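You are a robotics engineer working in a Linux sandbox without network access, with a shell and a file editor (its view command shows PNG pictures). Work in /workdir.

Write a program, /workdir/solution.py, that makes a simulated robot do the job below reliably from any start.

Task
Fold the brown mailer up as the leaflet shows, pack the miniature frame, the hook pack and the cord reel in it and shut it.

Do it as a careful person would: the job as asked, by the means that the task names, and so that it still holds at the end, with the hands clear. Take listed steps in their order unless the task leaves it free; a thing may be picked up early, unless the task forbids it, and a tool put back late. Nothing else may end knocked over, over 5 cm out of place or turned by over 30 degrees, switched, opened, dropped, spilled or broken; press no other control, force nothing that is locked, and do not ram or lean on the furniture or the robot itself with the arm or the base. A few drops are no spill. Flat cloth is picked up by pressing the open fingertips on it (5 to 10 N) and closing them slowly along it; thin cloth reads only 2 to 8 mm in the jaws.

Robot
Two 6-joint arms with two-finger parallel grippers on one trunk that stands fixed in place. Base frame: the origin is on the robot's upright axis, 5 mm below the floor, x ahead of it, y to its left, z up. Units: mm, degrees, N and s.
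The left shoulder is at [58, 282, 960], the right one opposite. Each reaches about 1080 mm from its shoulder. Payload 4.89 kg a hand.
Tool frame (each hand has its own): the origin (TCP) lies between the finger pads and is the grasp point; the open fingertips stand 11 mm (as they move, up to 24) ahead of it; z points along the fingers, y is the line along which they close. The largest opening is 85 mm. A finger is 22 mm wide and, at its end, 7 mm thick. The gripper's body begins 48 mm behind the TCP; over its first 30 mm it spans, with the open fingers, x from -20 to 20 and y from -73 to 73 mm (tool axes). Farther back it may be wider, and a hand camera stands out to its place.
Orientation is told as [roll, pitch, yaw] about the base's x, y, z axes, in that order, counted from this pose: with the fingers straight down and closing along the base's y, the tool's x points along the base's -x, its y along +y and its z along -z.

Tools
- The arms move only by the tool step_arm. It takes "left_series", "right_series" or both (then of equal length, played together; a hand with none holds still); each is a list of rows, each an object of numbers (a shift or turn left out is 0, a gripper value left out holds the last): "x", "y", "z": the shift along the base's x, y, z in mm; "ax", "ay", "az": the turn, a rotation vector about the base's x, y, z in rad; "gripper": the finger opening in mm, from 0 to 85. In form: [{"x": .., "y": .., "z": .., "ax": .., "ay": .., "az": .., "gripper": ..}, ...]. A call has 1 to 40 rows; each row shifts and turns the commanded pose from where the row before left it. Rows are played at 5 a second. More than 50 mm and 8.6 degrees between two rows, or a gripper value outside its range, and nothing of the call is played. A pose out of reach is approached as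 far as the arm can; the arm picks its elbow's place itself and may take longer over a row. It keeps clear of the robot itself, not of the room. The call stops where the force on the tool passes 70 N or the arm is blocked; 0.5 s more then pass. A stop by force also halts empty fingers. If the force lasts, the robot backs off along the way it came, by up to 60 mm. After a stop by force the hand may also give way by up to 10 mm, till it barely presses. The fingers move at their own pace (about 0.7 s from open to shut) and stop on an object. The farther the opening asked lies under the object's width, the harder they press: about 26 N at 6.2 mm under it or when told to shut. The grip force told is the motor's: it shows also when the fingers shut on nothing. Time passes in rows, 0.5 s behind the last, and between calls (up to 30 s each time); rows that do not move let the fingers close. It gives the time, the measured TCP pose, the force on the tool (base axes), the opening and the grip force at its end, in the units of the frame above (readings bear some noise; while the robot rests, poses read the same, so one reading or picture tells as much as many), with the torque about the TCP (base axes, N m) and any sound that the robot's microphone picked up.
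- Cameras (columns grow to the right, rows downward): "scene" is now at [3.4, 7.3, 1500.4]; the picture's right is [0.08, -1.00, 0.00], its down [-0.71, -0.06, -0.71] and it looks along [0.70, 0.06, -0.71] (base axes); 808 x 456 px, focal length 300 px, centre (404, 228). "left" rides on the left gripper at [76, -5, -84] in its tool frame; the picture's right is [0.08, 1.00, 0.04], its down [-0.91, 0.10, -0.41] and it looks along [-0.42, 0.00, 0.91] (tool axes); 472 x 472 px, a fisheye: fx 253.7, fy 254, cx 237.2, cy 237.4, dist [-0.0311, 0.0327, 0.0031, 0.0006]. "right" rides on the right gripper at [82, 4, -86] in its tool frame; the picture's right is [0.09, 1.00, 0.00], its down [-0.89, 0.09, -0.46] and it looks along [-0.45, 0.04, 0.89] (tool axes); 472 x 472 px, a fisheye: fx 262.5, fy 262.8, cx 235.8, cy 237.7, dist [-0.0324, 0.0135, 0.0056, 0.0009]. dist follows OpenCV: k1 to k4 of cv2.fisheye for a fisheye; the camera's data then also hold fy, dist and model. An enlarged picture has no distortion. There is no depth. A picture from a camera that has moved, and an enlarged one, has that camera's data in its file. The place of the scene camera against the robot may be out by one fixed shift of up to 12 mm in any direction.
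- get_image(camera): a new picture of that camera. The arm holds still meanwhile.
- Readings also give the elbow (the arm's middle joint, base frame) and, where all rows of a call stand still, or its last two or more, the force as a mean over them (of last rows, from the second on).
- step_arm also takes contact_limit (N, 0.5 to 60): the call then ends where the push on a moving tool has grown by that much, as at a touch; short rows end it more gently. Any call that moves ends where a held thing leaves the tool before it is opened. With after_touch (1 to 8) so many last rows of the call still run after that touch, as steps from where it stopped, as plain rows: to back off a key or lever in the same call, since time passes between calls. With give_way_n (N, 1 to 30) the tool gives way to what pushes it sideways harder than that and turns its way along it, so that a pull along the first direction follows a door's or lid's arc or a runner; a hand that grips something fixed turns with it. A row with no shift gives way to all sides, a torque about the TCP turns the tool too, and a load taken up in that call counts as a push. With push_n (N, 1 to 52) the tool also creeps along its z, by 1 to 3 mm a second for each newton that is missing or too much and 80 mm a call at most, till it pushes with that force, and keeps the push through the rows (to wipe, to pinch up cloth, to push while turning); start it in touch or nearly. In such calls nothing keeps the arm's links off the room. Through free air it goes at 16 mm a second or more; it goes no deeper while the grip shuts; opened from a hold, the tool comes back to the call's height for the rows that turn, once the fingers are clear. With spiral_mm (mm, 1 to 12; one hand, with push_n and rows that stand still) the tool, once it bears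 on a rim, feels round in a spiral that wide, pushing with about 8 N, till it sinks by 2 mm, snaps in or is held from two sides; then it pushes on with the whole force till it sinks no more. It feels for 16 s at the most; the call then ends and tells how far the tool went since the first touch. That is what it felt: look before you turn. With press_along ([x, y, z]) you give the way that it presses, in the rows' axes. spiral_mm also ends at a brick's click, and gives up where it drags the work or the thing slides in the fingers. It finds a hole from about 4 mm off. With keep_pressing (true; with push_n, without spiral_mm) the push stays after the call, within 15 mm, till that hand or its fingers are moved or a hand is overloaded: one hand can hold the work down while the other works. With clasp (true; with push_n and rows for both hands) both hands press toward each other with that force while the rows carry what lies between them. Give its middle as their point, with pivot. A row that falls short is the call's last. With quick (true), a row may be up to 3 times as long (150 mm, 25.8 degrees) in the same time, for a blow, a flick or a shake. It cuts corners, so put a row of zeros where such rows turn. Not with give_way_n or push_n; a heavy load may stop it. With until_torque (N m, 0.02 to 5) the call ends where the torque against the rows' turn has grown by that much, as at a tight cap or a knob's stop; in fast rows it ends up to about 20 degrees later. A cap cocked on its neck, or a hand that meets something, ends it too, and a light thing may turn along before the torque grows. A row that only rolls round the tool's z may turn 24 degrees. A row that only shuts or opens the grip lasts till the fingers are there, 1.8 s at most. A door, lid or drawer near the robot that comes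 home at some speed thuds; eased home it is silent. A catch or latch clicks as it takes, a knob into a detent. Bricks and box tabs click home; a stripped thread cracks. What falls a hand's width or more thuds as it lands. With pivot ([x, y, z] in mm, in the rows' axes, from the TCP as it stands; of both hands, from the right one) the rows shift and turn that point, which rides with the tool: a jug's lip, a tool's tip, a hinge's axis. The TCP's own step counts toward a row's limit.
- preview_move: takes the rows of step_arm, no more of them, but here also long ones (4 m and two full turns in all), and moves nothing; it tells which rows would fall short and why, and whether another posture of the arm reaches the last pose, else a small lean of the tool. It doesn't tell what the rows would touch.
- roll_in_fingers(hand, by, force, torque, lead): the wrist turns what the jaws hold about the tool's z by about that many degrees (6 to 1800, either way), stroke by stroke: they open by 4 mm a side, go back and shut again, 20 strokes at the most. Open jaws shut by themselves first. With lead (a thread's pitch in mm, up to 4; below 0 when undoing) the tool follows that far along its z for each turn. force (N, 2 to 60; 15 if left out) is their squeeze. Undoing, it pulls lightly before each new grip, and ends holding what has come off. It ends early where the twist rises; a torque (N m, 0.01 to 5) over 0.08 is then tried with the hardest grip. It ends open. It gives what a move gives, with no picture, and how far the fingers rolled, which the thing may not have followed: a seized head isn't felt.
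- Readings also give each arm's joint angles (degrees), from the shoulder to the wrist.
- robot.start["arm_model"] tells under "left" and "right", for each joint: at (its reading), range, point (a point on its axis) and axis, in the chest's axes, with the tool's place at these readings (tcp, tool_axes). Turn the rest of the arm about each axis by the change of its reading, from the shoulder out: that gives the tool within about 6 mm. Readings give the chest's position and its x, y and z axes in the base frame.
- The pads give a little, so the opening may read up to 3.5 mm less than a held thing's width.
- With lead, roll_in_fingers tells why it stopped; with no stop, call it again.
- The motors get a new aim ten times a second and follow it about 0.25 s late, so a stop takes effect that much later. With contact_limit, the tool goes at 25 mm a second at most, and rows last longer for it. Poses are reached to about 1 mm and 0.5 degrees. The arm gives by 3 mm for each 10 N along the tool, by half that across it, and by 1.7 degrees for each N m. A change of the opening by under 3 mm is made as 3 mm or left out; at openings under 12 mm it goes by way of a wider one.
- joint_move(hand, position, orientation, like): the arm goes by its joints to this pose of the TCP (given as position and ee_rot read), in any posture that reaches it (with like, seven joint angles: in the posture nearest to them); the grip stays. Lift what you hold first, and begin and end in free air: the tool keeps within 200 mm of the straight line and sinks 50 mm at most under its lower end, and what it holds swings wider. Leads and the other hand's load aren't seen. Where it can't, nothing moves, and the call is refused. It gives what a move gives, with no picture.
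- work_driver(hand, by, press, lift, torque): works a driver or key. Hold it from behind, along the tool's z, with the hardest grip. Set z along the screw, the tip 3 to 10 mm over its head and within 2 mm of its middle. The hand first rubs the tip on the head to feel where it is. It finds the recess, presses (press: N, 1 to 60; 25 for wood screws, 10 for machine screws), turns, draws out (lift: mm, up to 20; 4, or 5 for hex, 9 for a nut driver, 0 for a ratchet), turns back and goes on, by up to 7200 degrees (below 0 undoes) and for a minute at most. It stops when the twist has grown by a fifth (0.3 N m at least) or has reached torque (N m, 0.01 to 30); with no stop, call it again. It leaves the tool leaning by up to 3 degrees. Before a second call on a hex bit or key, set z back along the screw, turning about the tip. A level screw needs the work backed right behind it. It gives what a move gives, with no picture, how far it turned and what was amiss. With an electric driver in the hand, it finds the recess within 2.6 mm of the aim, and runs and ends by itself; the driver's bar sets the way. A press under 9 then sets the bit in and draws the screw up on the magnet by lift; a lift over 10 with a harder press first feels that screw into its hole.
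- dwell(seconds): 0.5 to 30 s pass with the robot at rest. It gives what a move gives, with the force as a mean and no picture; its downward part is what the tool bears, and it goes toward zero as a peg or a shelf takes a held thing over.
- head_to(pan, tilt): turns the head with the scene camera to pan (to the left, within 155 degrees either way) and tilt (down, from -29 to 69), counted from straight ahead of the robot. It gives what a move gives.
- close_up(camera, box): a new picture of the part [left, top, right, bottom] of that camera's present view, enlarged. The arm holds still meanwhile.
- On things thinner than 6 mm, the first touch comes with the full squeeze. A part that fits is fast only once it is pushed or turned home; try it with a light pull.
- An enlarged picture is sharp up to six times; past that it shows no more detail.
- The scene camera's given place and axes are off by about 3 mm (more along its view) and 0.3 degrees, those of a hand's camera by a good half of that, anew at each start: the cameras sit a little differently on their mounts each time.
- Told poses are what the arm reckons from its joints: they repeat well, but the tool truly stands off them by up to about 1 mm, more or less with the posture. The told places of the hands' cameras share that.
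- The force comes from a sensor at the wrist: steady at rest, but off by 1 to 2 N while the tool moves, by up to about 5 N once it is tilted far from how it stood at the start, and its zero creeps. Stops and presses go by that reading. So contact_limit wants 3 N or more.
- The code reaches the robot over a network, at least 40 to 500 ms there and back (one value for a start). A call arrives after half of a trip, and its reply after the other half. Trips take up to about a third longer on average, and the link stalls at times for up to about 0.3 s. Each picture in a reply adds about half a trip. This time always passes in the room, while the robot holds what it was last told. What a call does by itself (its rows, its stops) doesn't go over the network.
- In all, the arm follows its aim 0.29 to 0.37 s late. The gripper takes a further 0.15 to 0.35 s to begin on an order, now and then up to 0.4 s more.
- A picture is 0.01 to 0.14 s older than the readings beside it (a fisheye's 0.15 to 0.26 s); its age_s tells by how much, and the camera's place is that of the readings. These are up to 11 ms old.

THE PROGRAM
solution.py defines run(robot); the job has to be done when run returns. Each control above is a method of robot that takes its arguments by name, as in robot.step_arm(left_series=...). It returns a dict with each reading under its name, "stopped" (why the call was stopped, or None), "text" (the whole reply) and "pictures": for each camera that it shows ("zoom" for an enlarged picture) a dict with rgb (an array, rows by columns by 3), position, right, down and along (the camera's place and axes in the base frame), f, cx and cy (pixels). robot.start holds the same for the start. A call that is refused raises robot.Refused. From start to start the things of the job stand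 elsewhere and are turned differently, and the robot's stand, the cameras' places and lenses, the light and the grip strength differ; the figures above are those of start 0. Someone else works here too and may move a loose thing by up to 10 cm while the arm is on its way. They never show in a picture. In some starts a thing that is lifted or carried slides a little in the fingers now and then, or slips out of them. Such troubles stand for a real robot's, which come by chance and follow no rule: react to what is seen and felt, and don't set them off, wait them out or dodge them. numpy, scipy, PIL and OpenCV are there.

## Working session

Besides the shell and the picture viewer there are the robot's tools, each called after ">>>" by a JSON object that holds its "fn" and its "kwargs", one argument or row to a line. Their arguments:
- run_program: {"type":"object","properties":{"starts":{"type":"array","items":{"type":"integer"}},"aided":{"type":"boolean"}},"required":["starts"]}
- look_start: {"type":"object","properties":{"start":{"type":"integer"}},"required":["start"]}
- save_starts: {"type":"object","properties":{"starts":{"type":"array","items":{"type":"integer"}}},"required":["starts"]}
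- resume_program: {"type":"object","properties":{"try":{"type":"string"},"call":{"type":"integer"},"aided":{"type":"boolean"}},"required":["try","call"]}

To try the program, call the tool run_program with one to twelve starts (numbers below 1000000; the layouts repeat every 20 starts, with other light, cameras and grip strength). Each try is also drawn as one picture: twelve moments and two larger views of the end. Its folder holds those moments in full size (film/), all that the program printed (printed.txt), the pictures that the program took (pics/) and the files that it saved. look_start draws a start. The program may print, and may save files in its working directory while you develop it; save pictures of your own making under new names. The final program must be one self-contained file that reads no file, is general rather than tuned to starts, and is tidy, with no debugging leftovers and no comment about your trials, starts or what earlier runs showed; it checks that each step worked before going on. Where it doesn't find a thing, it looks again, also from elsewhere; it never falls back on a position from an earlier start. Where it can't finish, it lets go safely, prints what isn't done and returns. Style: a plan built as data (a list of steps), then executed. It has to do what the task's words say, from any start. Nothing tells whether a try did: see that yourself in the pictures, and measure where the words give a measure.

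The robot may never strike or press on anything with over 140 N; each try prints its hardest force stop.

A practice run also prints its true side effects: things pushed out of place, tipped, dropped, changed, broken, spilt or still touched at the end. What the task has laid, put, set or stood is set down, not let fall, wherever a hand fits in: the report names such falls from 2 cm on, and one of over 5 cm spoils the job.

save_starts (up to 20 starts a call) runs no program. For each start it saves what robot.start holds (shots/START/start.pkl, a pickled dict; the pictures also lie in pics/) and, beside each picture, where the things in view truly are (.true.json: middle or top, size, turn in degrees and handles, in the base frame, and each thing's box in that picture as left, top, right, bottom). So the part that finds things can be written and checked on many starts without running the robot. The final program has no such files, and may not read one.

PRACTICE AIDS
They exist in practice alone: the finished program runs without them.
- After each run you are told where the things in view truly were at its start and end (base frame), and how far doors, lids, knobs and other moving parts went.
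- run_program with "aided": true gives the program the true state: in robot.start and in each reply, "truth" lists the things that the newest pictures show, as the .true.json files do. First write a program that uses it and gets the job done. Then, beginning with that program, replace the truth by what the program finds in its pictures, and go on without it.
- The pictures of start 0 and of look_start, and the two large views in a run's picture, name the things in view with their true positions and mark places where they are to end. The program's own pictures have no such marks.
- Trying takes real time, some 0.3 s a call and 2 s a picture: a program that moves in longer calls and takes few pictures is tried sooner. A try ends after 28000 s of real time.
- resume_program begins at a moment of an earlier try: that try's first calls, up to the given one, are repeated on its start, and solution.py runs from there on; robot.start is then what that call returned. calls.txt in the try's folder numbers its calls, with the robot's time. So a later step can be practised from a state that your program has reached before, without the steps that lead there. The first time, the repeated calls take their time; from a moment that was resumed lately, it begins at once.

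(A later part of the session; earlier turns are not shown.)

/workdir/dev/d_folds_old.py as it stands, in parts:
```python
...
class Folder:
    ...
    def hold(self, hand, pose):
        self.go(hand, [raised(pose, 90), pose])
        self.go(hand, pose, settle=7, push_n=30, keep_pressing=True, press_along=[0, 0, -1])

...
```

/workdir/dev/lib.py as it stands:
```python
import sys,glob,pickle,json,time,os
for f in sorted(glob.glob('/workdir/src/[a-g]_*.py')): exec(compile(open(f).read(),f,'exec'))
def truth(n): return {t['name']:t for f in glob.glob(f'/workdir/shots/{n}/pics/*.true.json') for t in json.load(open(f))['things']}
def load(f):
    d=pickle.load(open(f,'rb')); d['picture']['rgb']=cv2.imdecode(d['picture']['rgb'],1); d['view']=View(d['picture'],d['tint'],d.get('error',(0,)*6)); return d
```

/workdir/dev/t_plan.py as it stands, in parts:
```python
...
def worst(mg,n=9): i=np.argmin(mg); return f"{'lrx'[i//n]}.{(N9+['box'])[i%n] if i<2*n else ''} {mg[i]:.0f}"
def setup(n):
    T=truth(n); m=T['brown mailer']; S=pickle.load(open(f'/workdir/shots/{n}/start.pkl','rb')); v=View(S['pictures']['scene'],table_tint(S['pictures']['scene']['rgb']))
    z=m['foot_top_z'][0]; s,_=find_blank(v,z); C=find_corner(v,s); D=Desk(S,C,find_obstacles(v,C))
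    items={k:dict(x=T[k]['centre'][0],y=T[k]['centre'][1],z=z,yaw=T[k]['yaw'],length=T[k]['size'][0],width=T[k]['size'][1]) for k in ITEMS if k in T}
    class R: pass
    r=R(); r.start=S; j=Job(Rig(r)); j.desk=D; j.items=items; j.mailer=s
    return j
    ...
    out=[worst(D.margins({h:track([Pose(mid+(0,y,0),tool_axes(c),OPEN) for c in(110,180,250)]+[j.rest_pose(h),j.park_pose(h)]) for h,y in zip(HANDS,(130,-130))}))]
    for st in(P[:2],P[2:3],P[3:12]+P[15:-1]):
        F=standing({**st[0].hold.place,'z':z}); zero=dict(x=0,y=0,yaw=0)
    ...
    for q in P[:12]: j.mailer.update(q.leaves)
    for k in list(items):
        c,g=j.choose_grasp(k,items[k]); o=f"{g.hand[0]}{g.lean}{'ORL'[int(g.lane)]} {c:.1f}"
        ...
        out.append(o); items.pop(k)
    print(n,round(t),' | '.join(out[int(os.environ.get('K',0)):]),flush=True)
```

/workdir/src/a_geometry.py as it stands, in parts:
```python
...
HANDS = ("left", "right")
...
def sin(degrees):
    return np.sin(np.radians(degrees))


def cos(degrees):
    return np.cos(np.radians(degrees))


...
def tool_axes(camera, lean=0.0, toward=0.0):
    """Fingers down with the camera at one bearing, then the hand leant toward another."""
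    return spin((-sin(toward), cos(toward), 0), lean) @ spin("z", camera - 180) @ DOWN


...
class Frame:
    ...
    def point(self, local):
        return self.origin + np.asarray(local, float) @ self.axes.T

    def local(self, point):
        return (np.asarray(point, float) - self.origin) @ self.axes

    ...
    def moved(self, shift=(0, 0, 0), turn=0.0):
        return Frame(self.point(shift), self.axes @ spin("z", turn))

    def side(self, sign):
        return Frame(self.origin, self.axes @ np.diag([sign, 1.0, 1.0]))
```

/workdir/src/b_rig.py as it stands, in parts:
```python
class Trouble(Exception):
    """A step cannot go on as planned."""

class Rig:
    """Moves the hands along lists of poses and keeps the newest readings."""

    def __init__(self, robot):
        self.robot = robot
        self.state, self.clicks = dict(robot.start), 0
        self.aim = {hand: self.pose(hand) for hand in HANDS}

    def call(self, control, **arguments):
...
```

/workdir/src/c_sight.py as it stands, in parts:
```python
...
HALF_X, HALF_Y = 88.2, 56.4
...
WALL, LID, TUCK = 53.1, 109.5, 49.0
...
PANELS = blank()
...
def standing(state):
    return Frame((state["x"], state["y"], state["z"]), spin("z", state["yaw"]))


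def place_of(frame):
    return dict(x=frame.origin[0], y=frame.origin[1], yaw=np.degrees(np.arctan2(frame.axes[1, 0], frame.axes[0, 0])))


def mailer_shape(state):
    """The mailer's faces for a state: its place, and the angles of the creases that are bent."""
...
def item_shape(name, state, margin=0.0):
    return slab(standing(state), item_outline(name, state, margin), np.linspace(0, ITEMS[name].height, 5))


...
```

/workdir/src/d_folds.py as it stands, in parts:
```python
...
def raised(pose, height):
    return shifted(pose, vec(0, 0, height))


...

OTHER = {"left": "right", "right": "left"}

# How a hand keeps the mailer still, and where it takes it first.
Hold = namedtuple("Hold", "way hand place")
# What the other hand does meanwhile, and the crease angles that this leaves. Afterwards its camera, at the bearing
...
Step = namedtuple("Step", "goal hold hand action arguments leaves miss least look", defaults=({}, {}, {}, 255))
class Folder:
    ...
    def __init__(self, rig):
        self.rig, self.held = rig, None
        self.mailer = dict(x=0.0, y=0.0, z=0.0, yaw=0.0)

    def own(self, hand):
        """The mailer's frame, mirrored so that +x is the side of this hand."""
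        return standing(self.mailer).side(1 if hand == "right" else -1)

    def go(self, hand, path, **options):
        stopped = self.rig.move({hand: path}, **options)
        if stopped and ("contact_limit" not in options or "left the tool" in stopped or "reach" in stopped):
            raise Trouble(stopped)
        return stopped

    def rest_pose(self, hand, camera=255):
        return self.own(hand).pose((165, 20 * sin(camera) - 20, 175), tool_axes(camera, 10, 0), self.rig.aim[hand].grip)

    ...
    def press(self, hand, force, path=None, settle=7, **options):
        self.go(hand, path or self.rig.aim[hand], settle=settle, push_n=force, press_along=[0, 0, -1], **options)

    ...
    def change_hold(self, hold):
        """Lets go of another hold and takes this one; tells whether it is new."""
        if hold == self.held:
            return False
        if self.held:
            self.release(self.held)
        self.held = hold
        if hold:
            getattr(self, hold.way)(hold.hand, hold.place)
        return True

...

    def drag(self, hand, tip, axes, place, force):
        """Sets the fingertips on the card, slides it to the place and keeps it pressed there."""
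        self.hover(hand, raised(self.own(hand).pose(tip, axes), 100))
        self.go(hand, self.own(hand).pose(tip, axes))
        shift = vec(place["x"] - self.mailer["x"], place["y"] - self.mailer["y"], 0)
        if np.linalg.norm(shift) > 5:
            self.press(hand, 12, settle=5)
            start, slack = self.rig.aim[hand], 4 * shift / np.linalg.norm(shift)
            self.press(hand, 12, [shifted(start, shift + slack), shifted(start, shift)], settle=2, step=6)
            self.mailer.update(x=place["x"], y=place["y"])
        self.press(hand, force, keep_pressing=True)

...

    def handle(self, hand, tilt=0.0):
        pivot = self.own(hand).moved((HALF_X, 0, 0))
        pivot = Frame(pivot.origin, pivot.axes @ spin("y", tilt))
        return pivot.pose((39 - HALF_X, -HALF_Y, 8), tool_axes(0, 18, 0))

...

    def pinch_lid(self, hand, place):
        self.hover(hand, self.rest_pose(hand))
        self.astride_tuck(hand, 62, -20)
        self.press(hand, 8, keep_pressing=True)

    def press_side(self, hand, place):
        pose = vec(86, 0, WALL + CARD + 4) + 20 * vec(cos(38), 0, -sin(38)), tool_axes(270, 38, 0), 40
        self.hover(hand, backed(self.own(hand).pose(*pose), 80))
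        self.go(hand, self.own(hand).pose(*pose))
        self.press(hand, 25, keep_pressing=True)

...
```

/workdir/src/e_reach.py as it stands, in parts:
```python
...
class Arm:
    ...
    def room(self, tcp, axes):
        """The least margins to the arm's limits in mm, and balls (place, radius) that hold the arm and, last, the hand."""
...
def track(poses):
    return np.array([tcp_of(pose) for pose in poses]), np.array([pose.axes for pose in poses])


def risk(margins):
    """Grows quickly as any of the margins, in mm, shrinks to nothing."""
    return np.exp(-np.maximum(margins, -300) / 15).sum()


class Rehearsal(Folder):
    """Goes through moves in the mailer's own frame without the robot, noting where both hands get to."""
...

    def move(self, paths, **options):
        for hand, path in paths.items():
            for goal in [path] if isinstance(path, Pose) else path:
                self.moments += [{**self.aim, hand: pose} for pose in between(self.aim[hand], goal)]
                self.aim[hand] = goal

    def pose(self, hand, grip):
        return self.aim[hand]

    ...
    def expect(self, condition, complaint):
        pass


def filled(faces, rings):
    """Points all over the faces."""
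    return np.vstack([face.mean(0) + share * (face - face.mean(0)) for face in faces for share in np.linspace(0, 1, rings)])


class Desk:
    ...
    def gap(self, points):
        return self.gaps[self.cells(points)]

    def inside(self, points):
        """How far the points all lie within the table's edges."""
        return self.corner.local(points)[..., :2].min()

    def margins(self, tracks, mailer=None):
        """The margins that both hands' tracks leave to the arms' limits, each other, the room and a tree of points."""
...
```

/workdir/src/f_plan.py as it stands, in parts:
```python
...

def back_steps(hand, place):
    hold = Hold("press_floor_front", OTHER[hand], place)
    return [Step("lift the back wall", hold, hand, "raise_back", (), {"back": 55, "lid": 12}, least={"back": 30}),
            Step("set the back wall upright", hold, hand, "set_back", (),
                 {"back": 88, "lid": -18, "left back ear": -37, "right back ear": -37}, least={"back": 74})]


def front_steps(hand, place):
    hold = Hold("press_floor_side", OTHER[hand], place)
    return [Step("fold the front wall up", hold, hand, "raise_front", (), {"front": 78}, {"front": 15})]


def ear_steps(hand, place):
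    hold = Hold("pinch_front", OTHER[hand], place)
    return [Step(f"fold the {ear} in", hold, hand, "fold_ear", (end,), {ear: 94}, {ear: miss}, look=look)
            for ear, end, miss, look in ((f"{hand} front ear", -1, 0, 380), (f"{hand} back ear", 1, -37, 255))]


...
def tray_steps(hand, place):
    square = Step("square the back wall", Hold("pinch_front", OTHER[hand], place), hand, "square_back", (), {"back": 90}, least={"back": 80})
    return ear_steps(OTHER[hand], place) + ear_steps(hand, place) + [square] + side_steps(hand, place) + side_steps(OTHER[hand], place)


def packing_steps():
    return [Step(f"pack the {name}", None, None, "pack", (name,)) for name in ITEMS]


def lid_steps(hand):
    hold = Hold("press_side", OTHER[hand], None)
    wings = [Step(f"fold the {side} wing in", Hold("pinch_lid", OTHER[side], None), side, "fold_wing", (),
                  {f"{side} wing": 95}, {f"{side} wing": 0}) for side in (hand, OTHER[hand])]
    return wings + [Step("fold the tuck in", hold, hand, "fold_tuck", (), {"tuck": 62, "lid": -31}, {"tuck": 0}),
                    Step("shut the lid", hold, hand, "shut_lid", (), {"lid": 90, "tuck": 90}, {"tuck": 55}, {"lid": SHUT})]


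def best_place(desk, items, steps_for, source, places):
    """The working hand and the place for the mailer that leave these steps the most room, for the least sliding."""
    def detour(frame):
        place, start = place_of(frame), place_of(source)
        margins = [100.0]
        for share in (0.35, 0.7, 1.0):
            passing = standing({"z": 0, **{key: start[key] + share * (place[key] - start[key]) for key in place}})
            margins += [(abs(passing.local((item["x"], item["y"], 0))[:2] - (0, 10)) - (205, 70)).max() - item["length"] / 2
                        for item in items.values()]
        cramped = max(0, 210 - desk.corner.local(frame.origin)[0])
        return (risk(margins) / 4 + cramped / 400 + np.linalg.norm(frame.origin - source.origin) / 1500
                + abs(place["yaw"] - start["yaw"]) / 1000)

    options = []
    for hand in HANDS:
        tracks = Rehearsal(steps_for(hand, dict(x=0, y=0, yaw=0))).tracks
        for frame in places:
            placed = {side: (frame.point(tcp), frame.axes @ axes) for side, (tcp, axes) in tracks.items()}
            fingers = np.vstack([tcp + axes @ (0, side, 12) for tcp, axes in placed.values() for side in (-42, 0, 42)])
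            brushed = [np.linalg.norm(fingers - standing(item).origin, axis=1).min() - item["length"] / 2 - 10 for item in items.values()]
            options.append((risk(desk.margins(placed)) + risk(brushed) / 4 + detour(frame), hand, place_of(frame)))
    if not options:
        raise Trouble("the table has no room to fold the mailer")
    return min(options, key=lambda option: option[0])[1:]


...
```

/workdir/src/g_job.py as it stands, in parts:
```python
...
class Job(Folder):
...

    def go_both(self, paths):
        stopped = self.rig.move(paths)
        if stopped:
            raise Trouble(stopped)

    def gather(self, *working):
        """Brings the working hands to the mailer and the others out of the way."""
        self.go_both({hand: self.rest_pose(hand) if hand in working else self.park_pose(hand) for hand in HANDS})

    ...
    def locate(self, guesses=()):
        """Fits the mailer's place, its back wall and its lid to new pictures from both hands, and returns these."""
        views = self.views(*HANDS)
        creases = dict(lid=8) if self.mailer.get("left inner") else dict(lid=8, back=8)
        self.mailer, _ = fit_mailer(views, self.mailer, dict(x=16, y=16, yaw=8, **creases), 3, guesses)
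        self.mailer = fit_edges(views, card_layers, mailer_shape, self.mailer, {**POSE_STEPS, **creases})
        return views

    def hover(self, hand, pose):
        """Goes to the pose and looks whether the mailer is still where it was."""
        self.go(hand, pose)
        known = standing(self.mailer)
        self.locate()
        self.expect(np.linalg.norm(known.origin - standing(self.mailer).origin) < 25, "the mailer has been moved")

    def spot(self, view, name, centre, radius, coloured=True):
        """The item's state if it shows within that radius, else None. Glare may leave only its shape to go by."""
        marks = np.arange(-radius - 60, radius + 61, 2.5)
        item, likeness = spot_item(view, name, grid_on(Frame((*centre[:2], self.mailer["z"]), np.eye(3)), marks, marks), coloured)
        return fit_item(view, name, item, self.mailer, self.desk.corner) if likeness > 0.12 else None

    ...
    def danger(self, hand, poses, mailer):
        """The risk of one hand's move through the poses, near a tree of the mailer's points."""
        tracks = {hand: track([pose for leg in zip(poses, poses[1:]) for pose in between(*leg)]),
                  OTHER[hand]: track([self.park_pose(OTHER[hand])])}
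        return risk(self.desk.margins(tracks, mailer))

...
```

```bash
cd /workdir
python3 - <<'P'
import pickle,numpy as np
for n in [*range(20),27,47]:
    S=pickle.load(open(f'shots/{n}/start.pkl','rb')); print(n,*[np.round(S[h+'_joint angles']).astype(int).tolist() for h in('left','right')])
print(S['arm_model']['left']['range'],S['arm_model']['right']['range'])
P
head -5 runs/042_start47/calls.txt | cut -c1-300
```

```text
0 [1, 12, 0, 98, 110, 90, 1] [7, -2, 0, 102, 100, 90, 7]
1 [0, 8, 0, 96, 105, 90, 0] [9, 17, 0, 84, 101, 90, 9]
2 [-4, 14, 0, 86, 100, 90, -4] [11, 19, 0, 84, 103, 90, 11]
3 [19, 14, 0, 98, 112, 90, 19] [-3, -2, 0, 104, 102, 90, -3]
4 [16, 8, 0, 96, 104, 90, 16] [-3, 18, 0, 83, 101, 90, -3]
5 [-4, 15, 0, 95, 110, 90, -4] [-1, 12, 0, 88, 99, 90, -1]
6 [19, 11, 0, 90, 101, 90, 19] [-12, 13, 0, 99, 112, 90, -12]
7 [16, 16, 0, 92, 108, 90, 16] [-12, 6, 0, 106, 112, 90, -12]
8 [26, 28, 0, 79, 107, 90, 26] [-21, 12, 0, 101, 112, 90, -21]
9 [17, 12, 0, 99, 111, 90, 17] [-19, 6, 0, 96, 102, 90, -19]
10 [9, 8, 0, 94, 102, 90, 9] [7, 13, 0, 92, 105, 90, 7]
11 [-12, -7, 0, 114, 107, 90, -12] [18, 10, 0, 94, 105, 90, 18]
12 [14, 11, 0, 94, 104, 90, 14] [-6, 13, 0, 86, 98, 90, -6]
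13 [2, 13, 0, 91, 104, 90, 2] [4, 21, 0, 88, 109, 90, 4]
14 [12, 4, 0, 97, 100, 90, 12] [-10, 9, 0, 90, 99, 90, -10]
15 [22, 14, 0, 87, 100, 90, 22] [-19, 8, 0, 106, 113, 90, -19]
16 [3, 3, 0, 100, 103, 90, 3] [0, 21, 0, 86, 108, 90, 0]
17 [4, 2, 0, 99, 101, 90, 4] [12, 5, 0, 102, 107, 90, 12]
18 [20, 12, 0, 91, 103, 90, 20] [-8, -4, 0, 118, 114, 90, -8]
19 [24, 17, 0, 85, 102, 90, 24] [-11, 12, 0, 88, 100, 90, -11]
27 [16, 8, 0, 94, 102, 90, 16] [-3, -4, 0, 112, 108, 90, -3]
47 [9, 8, 0, 103, 111, 90, 9] [-5, 7, 0, 99, 106, 90, -5]
[[-170.0, 170.0], [-95.0, 112.0], [0.0, 0.0], [2.0, 164.0], [-66.0, 273.0], [-170.0, 170.0], [-175.0, 175.0]] [[-170.0, 170.0], [-95.0, 112.0], [0.0, 0.0], [2.0, 164.0], [-66.0, 273.0], [-170.0, 170.0], [-175.0, 175.0]]
1 2.1 s step_arm
2 3.2 s dwell
3 3.3 s get_image
4 3.6 s close_up
5 6.5 s step_arm
```

```bash
cd /workdir && ls runs/042_start47/film | tr '\n' ' '; python3 - <<'P'
import cv2,glob,numpy as np
f=sorted(glob.glob('runs/042_start47/film/*'))
cv2.imwrite('dev/m.png',np.hstack([cv2.resize(cv2.imread(f[i])[40:400,150:650],None,fx=1.1,fy=1.1) for i in (1,8,9)]))
P
```

```text
00_0s.png 01_16s.png 02_28s.png 03_49s.png 04_70s.png 05_82s.png 06_104s.png 07_120s.png 08_153s.png 09_189s.png 10_214s.png 11_247s.png 
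```

View /workdir/dev/m.png

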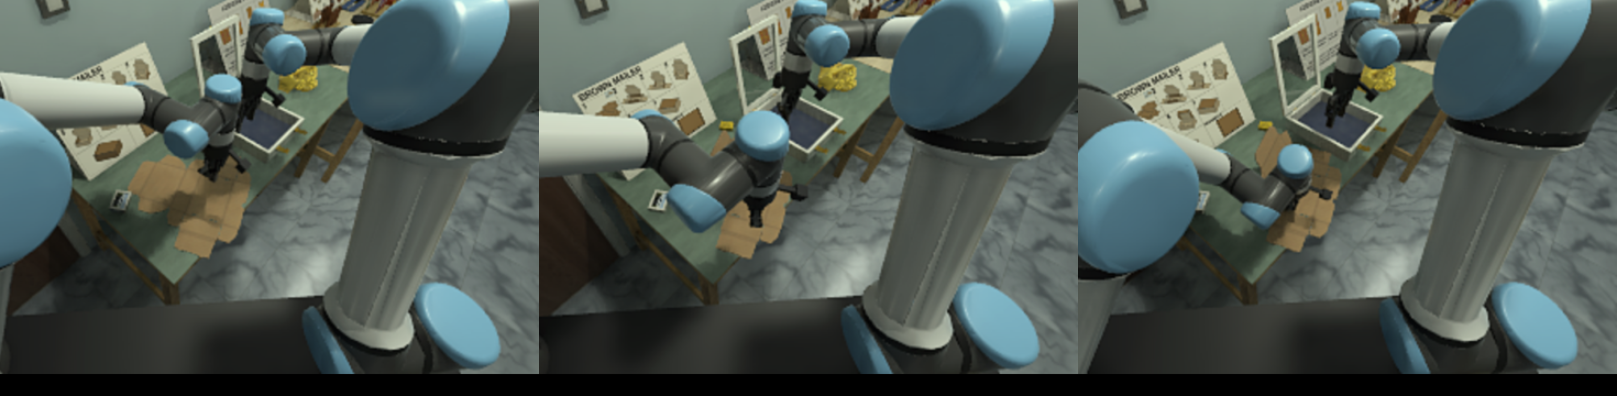

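```bash
cd /workdir/dev && cat > t_arc.py <<'P'
from t_plan import *
def arc(start,d,t): return start.moved((d*sin(t/2),-d*cos(t/2),0),t)
zero=dict(x=0,y=0,yaw=0)
TR={(k,h):Rehearsal(f(h,zero)).tracks for k,f in(('b',back_steps),('f',front_steps)) for h in HANDS}
outline=np.vstack(mailer_shape(dict(zero,z=0))[::2])[::3]
for n in map(int,sys.argv[1:]):
    j=setup(n); D=j.desk; S=standing(j.mailer); res=[]
    for d in range(0,160,10):
      for t in range(-40,41,5):
        if d<175*abs(np.radians(t)): continue
        F=arc(S,d,t); lip=D.corner.local(F.point([(s,-HALF_Y-WALL,0) for s in(-37,37)]))[:,1].max()
        if lip>-22 or D.inside(F.origin)<45: continue
        c=0; o=[]
        for k in 'bf':
            r,h,mg=min((risk(mg),h,mg) for h in HANDS for mg in [D.margins({s:(F.point(a),F.axes@b) for s,(a,b) in TR[k,h].items()})]); c+=r; o.append(f'{h[0]} {worst(mg)}')
        g=D.gap(F.point(outline)).min(); c+=risk([3*g])/2
        res.append((c+d/1500,d,t,D.corner.local(F.origin)[:2].round().tolist(),o,round(g)))
    tips=S.point([(-175,70,0),(175,70,0)])
    mg=D.margins({h:track([S.side(s).pose((175,70,z),tool_axes(270)) for z in(0,100)]) for h,s in zip(HANDS,(-1,1))})
    print(n,*min(res)[1:],'| push',worst(mg),'in',D.corner.local(tips)[:,:2].min(1).round(),'it',round(min(np.linalg.norm(tips-standing(i).origin,axis=1).min()-i['length']/2 for i in j.items.values())),flush=True)
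P
export OMP_NUM_THREADS=1; (python3 t_arc.py 0 1 22 23 4 5 6 7 8 9 > /tmp/a.txt 2>&1 &  python3 t_arc.py 10 11 12 13 14 15 36 17 18 19 > /tmp/b.txt 2>&1; wait); cat /tmp/a.txt /tmp/b.txt | tr -d "'"
```

```text
0 70 20 [307.0, 48.0] [l l.obst 78, r x. 71] 41 | push r.obst -6 in [159. 144.] it 89
1 80 25 [182.0, 76.0] [l l.obst 73, r x. 71] 100 | push r.obst 128 in [ 41. 172.] it 32
22 80 25 [167.0, 67.0] [l l.obst 72, r x. 71] 110 | push r.obst 81 in [ 44. 145.] it 58
23 70 15 [229.0, 68.0] [l l.obst 68, r r.obst 68] 88 | push r.obst -28 in [ 63. 186.] it 53
4 120 10 [300.0, 51.0] [l r.j6 58, r r.s1 48] 67 | push r.obst -1 in [ 66. 281.] it 57
5 90 5 [303.0, 69.0] [l l.far 3, r x. 71] 100 | push r.far -6 in [106. 249.] it 61
6 50 -15 [209.0, 59.0] [r x. 48, l l.j6 -6] 110 | push r.obst 119 in [ 46. 170.] it 46
7 40 -5 [294.0, 67.0] [l r.j6 68, r x. 71] 20 | push r.obst 31 in [ 92. 238.] it 20
8 50 15 [272.0, 68.0] [l l.far 36, r x. 71] 110 | push r.obst 56 in [ 96. 180.] it 13
9 70 10 [277.0, 63.0] [l r.j6 31, r r.s1 30] 89 | push r.obst 62 in [ 73. 231.] it 60
10 40 10 [243.0, 61.0] [r r.obst 52, l l.s1 41] 76 | push r.obst 7 in [133.  83.] it 42
11 70 -20 [326.0, 54.0] [l l.obst 82, r x. 71] 45 | push r.far 14 in [116. 256.] it 14
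12 0 0 [276.0, 72.0] [l l.obst 64, r x. 71] 22 | push r.obst -10 in [100. 144.] it 141
13 50 -10 [252.0, 65.0] [r r.obst 35, l x. 71] 71 | push r.obst 16 in [ 97. 162.] it 54
14 70 20 [229.0, 65.0] [l l.obst 68, r r.s1 60] 110 | push r.obst 43 in [ 91. 150.] it 33
15 50 10 [329.0, 72.0] [l l.far 34, r x. 71] 76 | push r.obst 53 in [144. 200.] it -10
36 50 15 [219.0, 75.0] [l r.bench 66, r r.bench 3] 120 | push r.obst 71 in [ 83. 136.] it 20
17 100 -20 [321.0, 76.0] [l l.obst 64, r x. 71] 80 | push r.obst 91 in [104. 314.] it 7
18 110 -5 [132.0, 47.0] [r x. 34, l l.bench 11] 140 | push r.obst 70 in [ 57. 130.] it 25
19 50 -10 [280.0, 71.0] [l r.j6 68, r x. 71] 100 | push r.obst 80 in [ 80. 243.] it 52
```

```bash
cd /workdir && python3 - <<'P'
p='src/d_folds.py'; s=open(p).read()
a=s.index('    def drag(self'); b=s.index('    def handle(self')
s=s[:a]+'''    def go_both(self, paths, **options):
        stopped = self.rig.move(paths, **options)
        self.expect(not stopped, stopped)

    def shove(self, distance, turn, stances):
        """Pushes the flat blank forward along an arc, with a fingertip behind each side flap."""
        start = standing(self.mailer)
        end = along_arc(start, distance, turn)
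        self.go_both(pushers([start], stances, 4, 100))
        self.recheck()
        start = standing(self.mailer)
        self.go_both(pushers([start], stances, 4, 22))
        self.go_both(pushers([start], stances, 4, 5), contact_limit=8)
        self.go_both(pushers([start], stances, 4, 0), settle=2)
        self.go_both(pushers([along_arc(start, share * distance, share * turn) for share in np.linspace(0, 1, 6)], stances), step=5, settle=2)
        self.go_both(pushers([end], stances, 6, 0))
        self.mailer.update(place_of(end))
        self.go_both(pushers([end], stances, 6, 100))
        self.go_both({hand: self.rest_pose(hand) for hand in HANDS})
        self.recheck(10)

    def press_floor(self, hand, tip, axes):
        self.hover(hand, raised(self.own(hand).pose(tip, axes), 100))
        self.go(hand, self.own(hand).pose(tip, axes))
        self.press(hand, 12, settle=4)
        self.press(hand, 35, keep_pressing=True)

    def press_floor_front(self, hand):
        self.press_floor(hand, (0, -25, 9), tool_axes(0, 32, 270))

    def press_floor_side(self, hand):
        self.press_floor(hand, (30, 8, 9), tool_axes(270, 20, 0))

'''+s[b:]
s=s.replace('''    def hover(self, hand, pose):
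        """Goes to a pose from which the mailer is about to be taken."""
        self.go(hand, pose)
''','''    def recheck(self, leeway=25):
        """Makes sure that the mailer is where it is thought to be; this needs cameras."""

    def hover(self, hand, pose):
        """Goes to a pose from which the mailer is about to be taken."""
        self.go(hand, pose)
        self.recheck()
''')
s=s.replace('''OTHER = {"left"''','''def along_arc(frame, distance, turn):
    return frame.moved((distance * sin(turn / 2), -distance * cos(turn / 2), 0), turn)


def pushers(frames, stances, gap=0.0, height=0.0):
    """Both hands' poses behind the side flaps' edges; a stance is how far out a hand stands and how it leans inward."""
    return {hand: [frame.side(side).pose((out, 65 + gap, height + 8 * abs(sin(lean))), tool_axes(270, lean, 180)) for frame in frames]
            for hand, side, (out, lean) in zip(HANDS, (-1, 1), stances)}


OTHER = {"left"''')
s=s.replace('''# How a hand keeps the mailer still, and where it takes it first.
Hold = namedtuple("Hold", "way hand place")''','''# How a hand keeps the mailer still.
Hold = namedtuple("Hold", "way hand arguments", defaults=((),))''')
s=s.replace("getattr(self, hold.way)(hold.hand, hold.place)","getattr(self, hold.way)(hold.hand, *hold.arguments)")
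s=s.replace("def pinch_lid(self, hand, place)","def pinch_lid(self, hand)").replace("def press_side(self, hand, place)","def press_side(self, hand)")
open(p,'w').write(s)

p='src/g_job.py'; s=open(p).read()
a=s.index('    def go_both('); b=s.index('    def gather(')
s=s[:a]+s[b:]
a=s.index('    def hover('); b=s.index('    def spot(')
s=s[:a]+'''    def recheck(self, leeway=25):
        known = standing(self.mailer).point(PANELS[0].outline)
        self.locate()
        if np.linalg.norm(known - standing(self.mailer).point(PANELS[0].outline), axis=1).max() > leeway:
            raise Displaced("the mailer is not where it should be")

'''+s[b:]
open(p,'w').write(s)
p='src/b_rig.py'; s=open(p).read()
s=s.replace('''class Rig:''','''class Displaced(Trouble):
    """The mailer lies elsewhere than the plan takes for granted."""


class Rig:''')
open(p,'w').write(s)

p='src/f_plan.py'; s=open(p).read()
s=s.replace('def back_steps(hand, place)','def back_steps(hand)').replace('def front_steps(hand, place)','def front_steps(hand)')
s=s.replace('"press_floor_front", OTHER[hand], place)','"press_floor_front", OTHER[hand])').replace('"press_floor_side", OTHER[hand], place)','"press_floor_side", OTHER[hand])')
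s=s.replace('"pinch_front", OTHER[hand], place)','"pinch_front", OTHER[hand], (place,))').replace('OTHER[hand], None)','OTHER[hand])').replace('OTHER[side], None)','OTHER[side])')
a=s.index('def best_place(')
s=s[:a]+'''class Planner:
    """Chooses the places for the mailer and the working hands that leave the moves the most room."""

    def __init__(self, desk, items):
        self.desk = desk
        self.items = cKDTree(np.vstack([np.empty((0, 3))] + [filled(item_shape(*item), 4) for item in items.items()]))

    def cost(self, tracks):
        fingers = np.vstack([tcp + axes @ (0, side, 12) for tcp, axes in tracks.values() for side in (-42, 0, 42)])
        return risk(self.desk.margins(tracks)) + risk([self.items.query(fingers, distance_upper_bound=80)[0].min() - 15]) / 4

    def best_hand(self, rehearsals, frame):
        return min((self.cost(rehearsal.placed(frame)), hand) for hand, rehearsal in rehearsals.items())

    def brushing(self, frames, outline):
        """The risk that the card pushes something as it slides through these frames."""
        points = np.vstack([frame.point(outline) for frame in frames])
        return risk([3 * self.desk.gap(points).min()]) / 2 + risk([self.items.query(points, distance_upper_bound=80)[0].min()]) / 4

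    def stances(self, frames):
        def cost(stances):
            poses = [pushers(frames, stances, 4, height) for height in (0, 100)]
            tips = [pose.tip for hand in HANDS for pose in poses[0][hand]]
            return (risk(self.desk.margins({hand: track(poses[0][hand] + poses[1][hand]) for hand in HANDS}))
                    + risk(4 * (self.items.query(tips)[0] - 14)) + sum(abs(lean) + abs(out - 172) for out, lean in stances) / 400)
        return min(product(product((153, 172, 194), (-12, 0, 12, 24)), repeat=2), key=cost)

    def walls(self, start):
        """The steps for the two walls, and their place: the front wall is lifted from below, so it has to jut over the table's edge."""
        rehearsals = [{hand: Rehearsal(steps(hand)) for hand in HANDS} for steps in (back_steps, front_steps)]
        outline, options = np.vstack(mailer_shape(HOME))[::3], []
        for distance, turn in product(range(0, 240, 10), range(-40, 41, 5)):
            frames = [along_arc(start, share * distance, share * turn) for share in (0.35, 0.7, 1)]
            jut = -self.desk.corner.local(frames[-1].point([(side, -HALF_Y - WALL, 0) for side in (-37, 37)]))[:, 1].max()
            if distance >= 3.4 * abs(turn) and jut > 22 and (self.desk.inside(frames[-1].origin) > 45 or not distance):
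                (back, back_hand), (front, front_hand) = (self.best_hand(rehearsal, frames[-1]) for rehearsal in rehearsals)
                options.append((back + front + self.brushing(frames, outline) + distance / 1500, distance, turn, back_hand, front_hand))
        if not options:
            raise Trouble("the mailer cannot be slid to the table's edge")
        _, distance, turn, back_hand, front_hand = min(options)
        place = along_arc(start, distance, turn)
        slide = Step("slide the mailer to the table's edge", None, None, "shove", (distance, turn, self.stances([start, place])))
        return [slide] * (distance > 0) + back_steps(back_hand) + front_steps(front_hand), place

    def box(self, start):
        """The steps that follow, at the best place near this one."""
        corner = self.desk.corner
        rehearsals = {hand: Rehearsal(tray_steps("left", HOME) + lid_steps(hand)) for hand in HANDS}
        outline, options = np.vstack(mailer_shape({**HOME, "front": 90, "back": 90}))[::3], []
        for along, deep, turn in product(range(-170, 81, 28), range(85, 190, 22), range(-50, 41, 10)):
            frame = corner.moved((corner.local(start.origin)[0] + along, deep, 0), turn)
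            if self.desk.inside(frame.point(PANELS[0].outline)) > 20:
                shift, swing = start.local(frame.origin), (place_of(frame)["yaw"] - place_of(start)["yaw"] + 180) % 360 - 180
                detour = (self.brushing([start.moved(share * shift, share * swing) for share in (0.35, 0.7, 1)], outline)
                          + max(0, 210 - corner.local(frame.origin)[0]) / 400 + np.linalg.norm(shift) / 1500 + abs(swing) / 1000)
                cost, hand = self.best_hand(rehearsals, frame)
                options.append((cost + detour, hand, place_of(frame)))
        _, hand, place = min(options, key=lambda option: option[0])
        return tray_steps("left", place) + packing_steps() + lid_steps(hand) + [Step("leave the box shut", None, None, "stand_back", ())]


def make_plan(desk, mailer, items):
    """The list of steps for a mailer that lies at this place."""
    planner = Planner(desk, items)
    if mailer.get("front"):
        return planner.box(standing(mailer))
    steps, place = planner.walls(standing(mailer))
    return steps + planner.box(place)
'''
open(p,'w').write(s)
p='src/e_reach.py'; s=open(p).read()
s=s.replace('''    def move(self, paths, **options):
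        for hand''','''    def placed(self, frame):
        return {hand: (frame.point(tcp), frame.axes @ axes) for hand, (tcp, axes) in self.tracks.items()}

    def move(self, paths, **options):
        for hand''')
open(p,'w').write(s)
p='src/d_folds.py'; s=open(p).read()
s=s.replace('self.mailer = dict(x=0.0, y=0.0, z=0.0, yaw=0.0)','self.mailer = dict(HOME)').replace('''OTHER = {"left": "right", "right": "left"}
''','''OTHER = {"left": "right", "right": "left"}
HOME = dict(x=0.0, y=0.0, z=0.0, yaw=0.0)
''')
open(p,'w').write(s)
p='dev/t_plan.py'; s=open(p).read()
a=s.index("    for st in(P[:2]"); b=s.index("    for k in list(items)")
s=s[:a]+'''    F=standing(s)
    if P[0].action=='shove':
        d,tn,sc=P.pop(0).arguments; E=along_arc(F,d,tn); ps=pushers([F,E],sc,4); F=E
        out.append(f"{d} {tn} {sum(sc,())} {worst(D.margins({h:track(ps[h]) for h in HANDS}))} it{Planner(D,items).items.query([p.tip for h in HANDS for p in ps[h]])[0].min():.0f}")
    for st in(P[:2],P[2:3],P[3:12]+P[15:-1]):
        if st[0].hold.arguments: F=standing({**st[0].hold.arguments[0],'z':z})
        mg=D.margins(Rehearsal([q._replace(hold=q.hold._replace(arguments=(HOME,)*len(q.hold.arguments))) for q in st]).placed(F))
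        out.append(f"{st[-1].hand[0]} {worst(mg)}"+f" {D.corner.local(F.origin)[:2].round().astype(int)} {place_of(F)['yaw']-place_of(D.corner)['yaw']:.0f}"*(len(st)>1))
    t=time.time()-t; j.mailer={**s,**P[3].hold.arguments[0]}
    for q in P[:12]: j.mailer.update(q.leaves)
    if not os.environ.get('K'): print(n,round(t),' | '.join(out[1:]),flush=True); continue
    out=[]
'''+s[b:].replace("out[int(os.environ.get('K',0)):]","out")
open(p,'w').write(s)
P
cd dev; timeout 570 bash p.sh
```

```text
0 7 70 20 (172, 0, 153, 24) r.obst 19 it102 | l l.obst 78 [307  48] 6 | r x. 71 | l x. 16 [221 107] -20
1 3 120 -15 (172, 0, 172, 0) r.obst 128 it28 | l l.obst 86 [138  47] -32 | r x. 71 | l x. 30 [192 129] -40
22 2 110 -10 (172, 0, 172, 0) r.obst 81 it63 | l l.obst 76 [130  48] -32 | r x. 71 | l l.obst 28 [184 129] -40
23 4 70 15 (172, 0, 153, 24) r.obst 43 it68 | l l.obst 68 [229  68] 8 | r r.obst 68 | l x. 30 [143 129] -30
4 6 120 10 (172, 0, 153, 12) r.obst 51 it49 | l r.j6 58 [300  51] 28 | r r.s1 48 | l x. 30 [242 107] -20
5 6 90 5 (172, 0, 153, 24) r.obst 41 it62 | l l.far 3 [303  69] 12 | r x. 71 | l x. 19 [133 107] -20
6 4 60 -15 (172, 0, 172, 0) r.obst 128 it39 | r x. 47 [208  49] -18 | l l.j6 -9 | r x. 24 [262 107] -20
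7 6 40 -10 (172, 0, 153, 24) r.obst 55 it41 | l l.obst 82 [293  66] 14 | r r.s1 65 | r r.obst 12 [291 129] -50
8 6 70 15 (172, 0, 153, 0) r.obst 84 it28 | l l.far 40 [274  48] 12 | r r.s1 59 | r x. 30 [132 107] -20
9 6 70 10 (172, 0, 172, 0) r.obst 72 it60 | l r.j6 31 [277  63] 21 | r r.s1 30 | r x. 30 [247 129] -40
10 5 40 10 (172, 0, 153, 24) r.obst 55 it37 | r r.obst 52 [243  61] -16 | l l.s1 41 | l r.obst 23 [213 107] 10
11 7 60 -15 (172, 0, 153, 24) r.obst 28 it34 | l l.obst 78 [327  64] 9 | r x. 71 | l x. 30 [213 129] -50
12 6 l l.obst 64 [276  72] 0 | r x. 71 | l r.obst 21 [218 129] -30
13 4 60 -5 (172, 0, 172, 24) r.obst 41 it50 | r r.far 35 [252  55] -12 | l x. 71 | l x. 30 [194  85] 0
14 4 70 20 (172, 0, 172, 12) r.obst 56 it35 | l l.obst 68 [229  65] 3 | r r.s1 60 | l x. 22 [171 107] -10
15 7 70 5 (172, 0, 153, 12) r.obst 65 it8 | l l.far 28 [328  52] 8 | r x. 71 | r x. 24 [186 107] -20
36 5 50 10 (172, 0, 153, 0) r.obst 90 it40 | l r.bench 68 [217  75] -8 | l l.bench 16 | l x. 30 [159 151] 0
17 6 110 -15 (172, 0, 153, 0) r.obst 70 it29 | l r.j6 72 [329  68] 12 | r x. 71 | r x. 30 [271 129] -50
18 2 110 -5 (153, 0, 172, 0) r.obst 80 it31 | r x. 34 [132  47] -31 | l l.bench 11 | l x. 30 [130 107] -20
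19 6 50 -10 (172, 0, 172, 0) r.obst 80 it50 | l r.j6 68 [280  71] 9 | r x. 71 | r x. 30 [222 129] -30
```

```bash
cd /workdir/dev && python3 - <<'P'
from t_plan import *
im=np.full((520,1560,3),255,'u1')
for i,n in enumerate((15,8,1)):
    j=setup(n); S=standing(j.mailer)
    for fs,c in((mailer_shape(j.mailer),(60,120,170)),*[(item_shape(k,it),(200,0,0)) for k,it in j.items.items()]):
        for f in fs: p=S.local(f); cv2.polylines(im,[np.int32(np.c_[260+520*i+p[:,0],350-p[:,1]])],True,c,1)
cv2.imwrite('m.png',im)
P
```

```text
(no output)
```

View /workdir/dev/m.png

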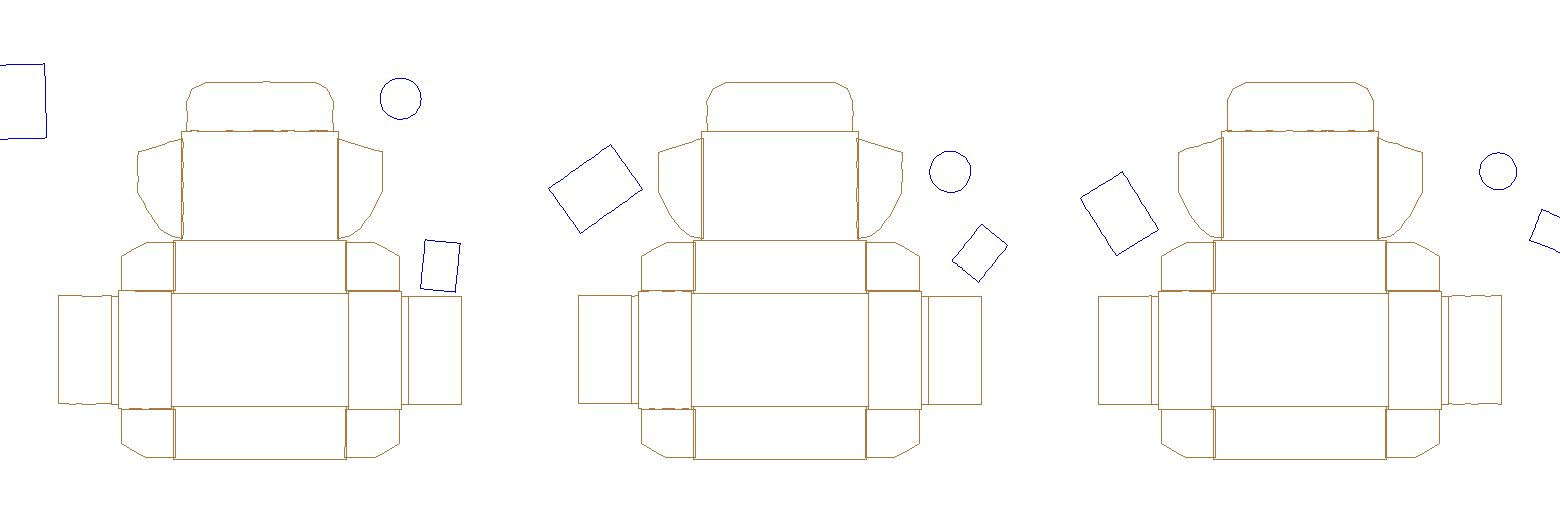

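```bash
cd /workdir && for r in 042_start45 042_start54 042_start44 042_start53 041_start10; do awk '/== fold the tuck/,0' runs/$r/log.txt | grep -E "^==|#" | sed 's/  # locate//; s/  */ /g' | tr '\n' ';' | cut -c1-520; echo; done; awk '/== pack the hook/,/== pack the cord/' runs/042_start45/log.txt | cut -c1-140 | head -22; ls runs/042_start54 | grep "^v4" | tr '\n' ' '
```

```text
== fold the tuck in left call 396 t 852; err [ 1.8 -1.2 -0.7] -0.1 back 84/91 lid -2/-12; err [ 1. -0.9 -0.7] -0.1 back 84/91 lid -2/-12; err [ 1. -1.2 -0.7] 0.1 back 84/90 lid -24/-31; # ev 0.41;== shut the lid left call 419 t 899; err [ 0.8 -0.6 -0.7] 0.1 back 84/91 lid 46/90; err [ 1. -1.2 -0.7] -0.2 back 84/91 lid 46/90; err [ 0.8 -1.1 -0.7] -0.1 back 84/91 lid 50/90; err [ 0.9 -1. -0.7] -0.1 back 84/91 lid 50/90; err [ 1.5 -0.6 -0.7] 0.1 back 84/91 lid 46/90; err [ 0.9 -1.8 -0.7] 0.0 back 84/91 lid 46/90; err 

== fold the tuck in left call 353 t 719; err [ 0.3 0.1 -0. ] -0.2 back 86/91 lid -7/-13; err [ 0.3 0.3 -0. ] -0.1 back 86/91 lid -7/-13; err [ 0.5 0.4 -0. ] 0.0 back 86/90 lid -27/-32; # ev 0.26;== shut the lid left call 376 t 763; err [-0.2 -0.2 -0. ] -0.1 back 86/91 lid 44/90; err [-0.1 -0.7 -0. ] 0.2 back 86/91 lid 53/90; err [-0.3 -0.2 -0. ] -0.1 back 86/91 lid 44/90; err [-0.2 -0.1 -0. ] -0.0 back 86/91 lid 43/90; err [-0.2 0.3 -0. ] 0.0 back 86/91 lid 44/90; err [ 0.1 -0.1 -0. ] 0.1 back 86/91 lid 53/90; err 

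== fold the tuck in left call 366 t 778; err [-0.8 -0.1 -0.9] 0.4 back 84/91 lid -7/-16; err [-0.9 -0.6 -0.9] 0.1 back 84/91 lid -8/-16; err [-0.9 -0.2 -0.9] 0.3 back 84/90 lid -24/-32; # ev 0.40;== shut the lid left call 389 t 823; err [ 0. 0.3 -0.9] 0.4 back 84/91 lid 94/91; # ev 1.00;== leave the box shut None call 409 t 863; err [-0.5 -0.5 -0.9] 0.2 back 84/91 lid 115/91;

== fold the tuck in left call 350 t 759; err [0.9 0.2 0.1] 0.2 back 84/90 lid -8/-19; err [ 0.8 -0.4 0.1] 0.2 back 84/90 lid -8/-19; err [ 0.5 -0.2 0.1] 0.2 back 84/90 lid -20/-31; # ev 0.19;== shut the lid left call 373 t 806; err [0.4 0.2 0.1] -0.1 back 84/91 lid 119/91; # ev 0.01;== leave the box shut None call 393 t 848; err [-0.3 -0.4 0.1] -0.1 back 84/91 lid 120/91;

== fold the tuck in left call 354 t 736; err [ 1.2 -0.2 -0.1] -0.2 back 82/91 lid 7/-5; err [ 0.6 0.1 -0.1] -0.1 back 82/91 lid 9/-5; err [ 0.8 0.2 -0.1] -0.1 back 82/90 lid -18/-31; # ev 0.14;== shut the lid left call 377 t 783; err [-0. 0.5 -0.1] -0.1 back 82/91 lid 122/89; # ev 0.01;== leave the box shut None call 397 t 824; err [ 0.4 0.8 -0.1] -0.1 back 82/91 lid 90/89;

== pack the hook pack None call 272 t 590
  # grasp 0.6 left 180 15 -1
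[273] go_both L(-164 -42 175|0 0 -1|0) R(198 -342 326|0 0 1|0) 
  # locate err [ 0.3 -1.9 -0.7] -0.0 back 84/89 lid -5/-14
[277] approach L(-93 237 94|0 0 0|85) 
  # spot hook [-0. -0.] 0
  # size 0 0
[280] pack L(-92 253 39|0 1 0|52) pack(-53 209 8 y-94 t0) 
[281] pack L(-91 262 8|1 0 0|52) 
[282] pack L(-91 262 8|0 0 0|25) 
[283] withdraw L(-91 261 8|0 0 0|39) 
[284] withdraw L(-164 -42 174|0 1 0|39) 
[285] go_both L(-164 -42 174|0 0 0|39) R(165 -41 174|-1 -1 1|0) 
  # locate err [ 0.7 -2.  -0.7] -0.1 back 84/89 lid -5/-14
  # spot hook None None
  # spot hook None None
[289] go_both L(-473 13 326|0 0 0|39) R(197 -343 325|0 0 1|0) 
  # spot hook [10.  8.] -21
  # grasp 0.5 left 180 8 -1
[293] go_both L(-163 -42 174|0 0 0|39) R(197 -343 326|0 0 1|0) 
  # locate err [ 0.3 -2.  -0.7] 0.0 back 84/89 lid -5/-14
[297] approach L(-59 210 93|0 1 0|85) 
v402_left.pkl v403_right.pkl v407_left.pkl v408_right.pkl v410_left.pkl v411_right.pkl v430_left.pkl v431_right.pkl v437_left.pkl v438_right.pkl v442_left.pkl v443_right.pkl v445_left.pkl v446_right.pkl v465_left.pkl v466_right.pkl 
```

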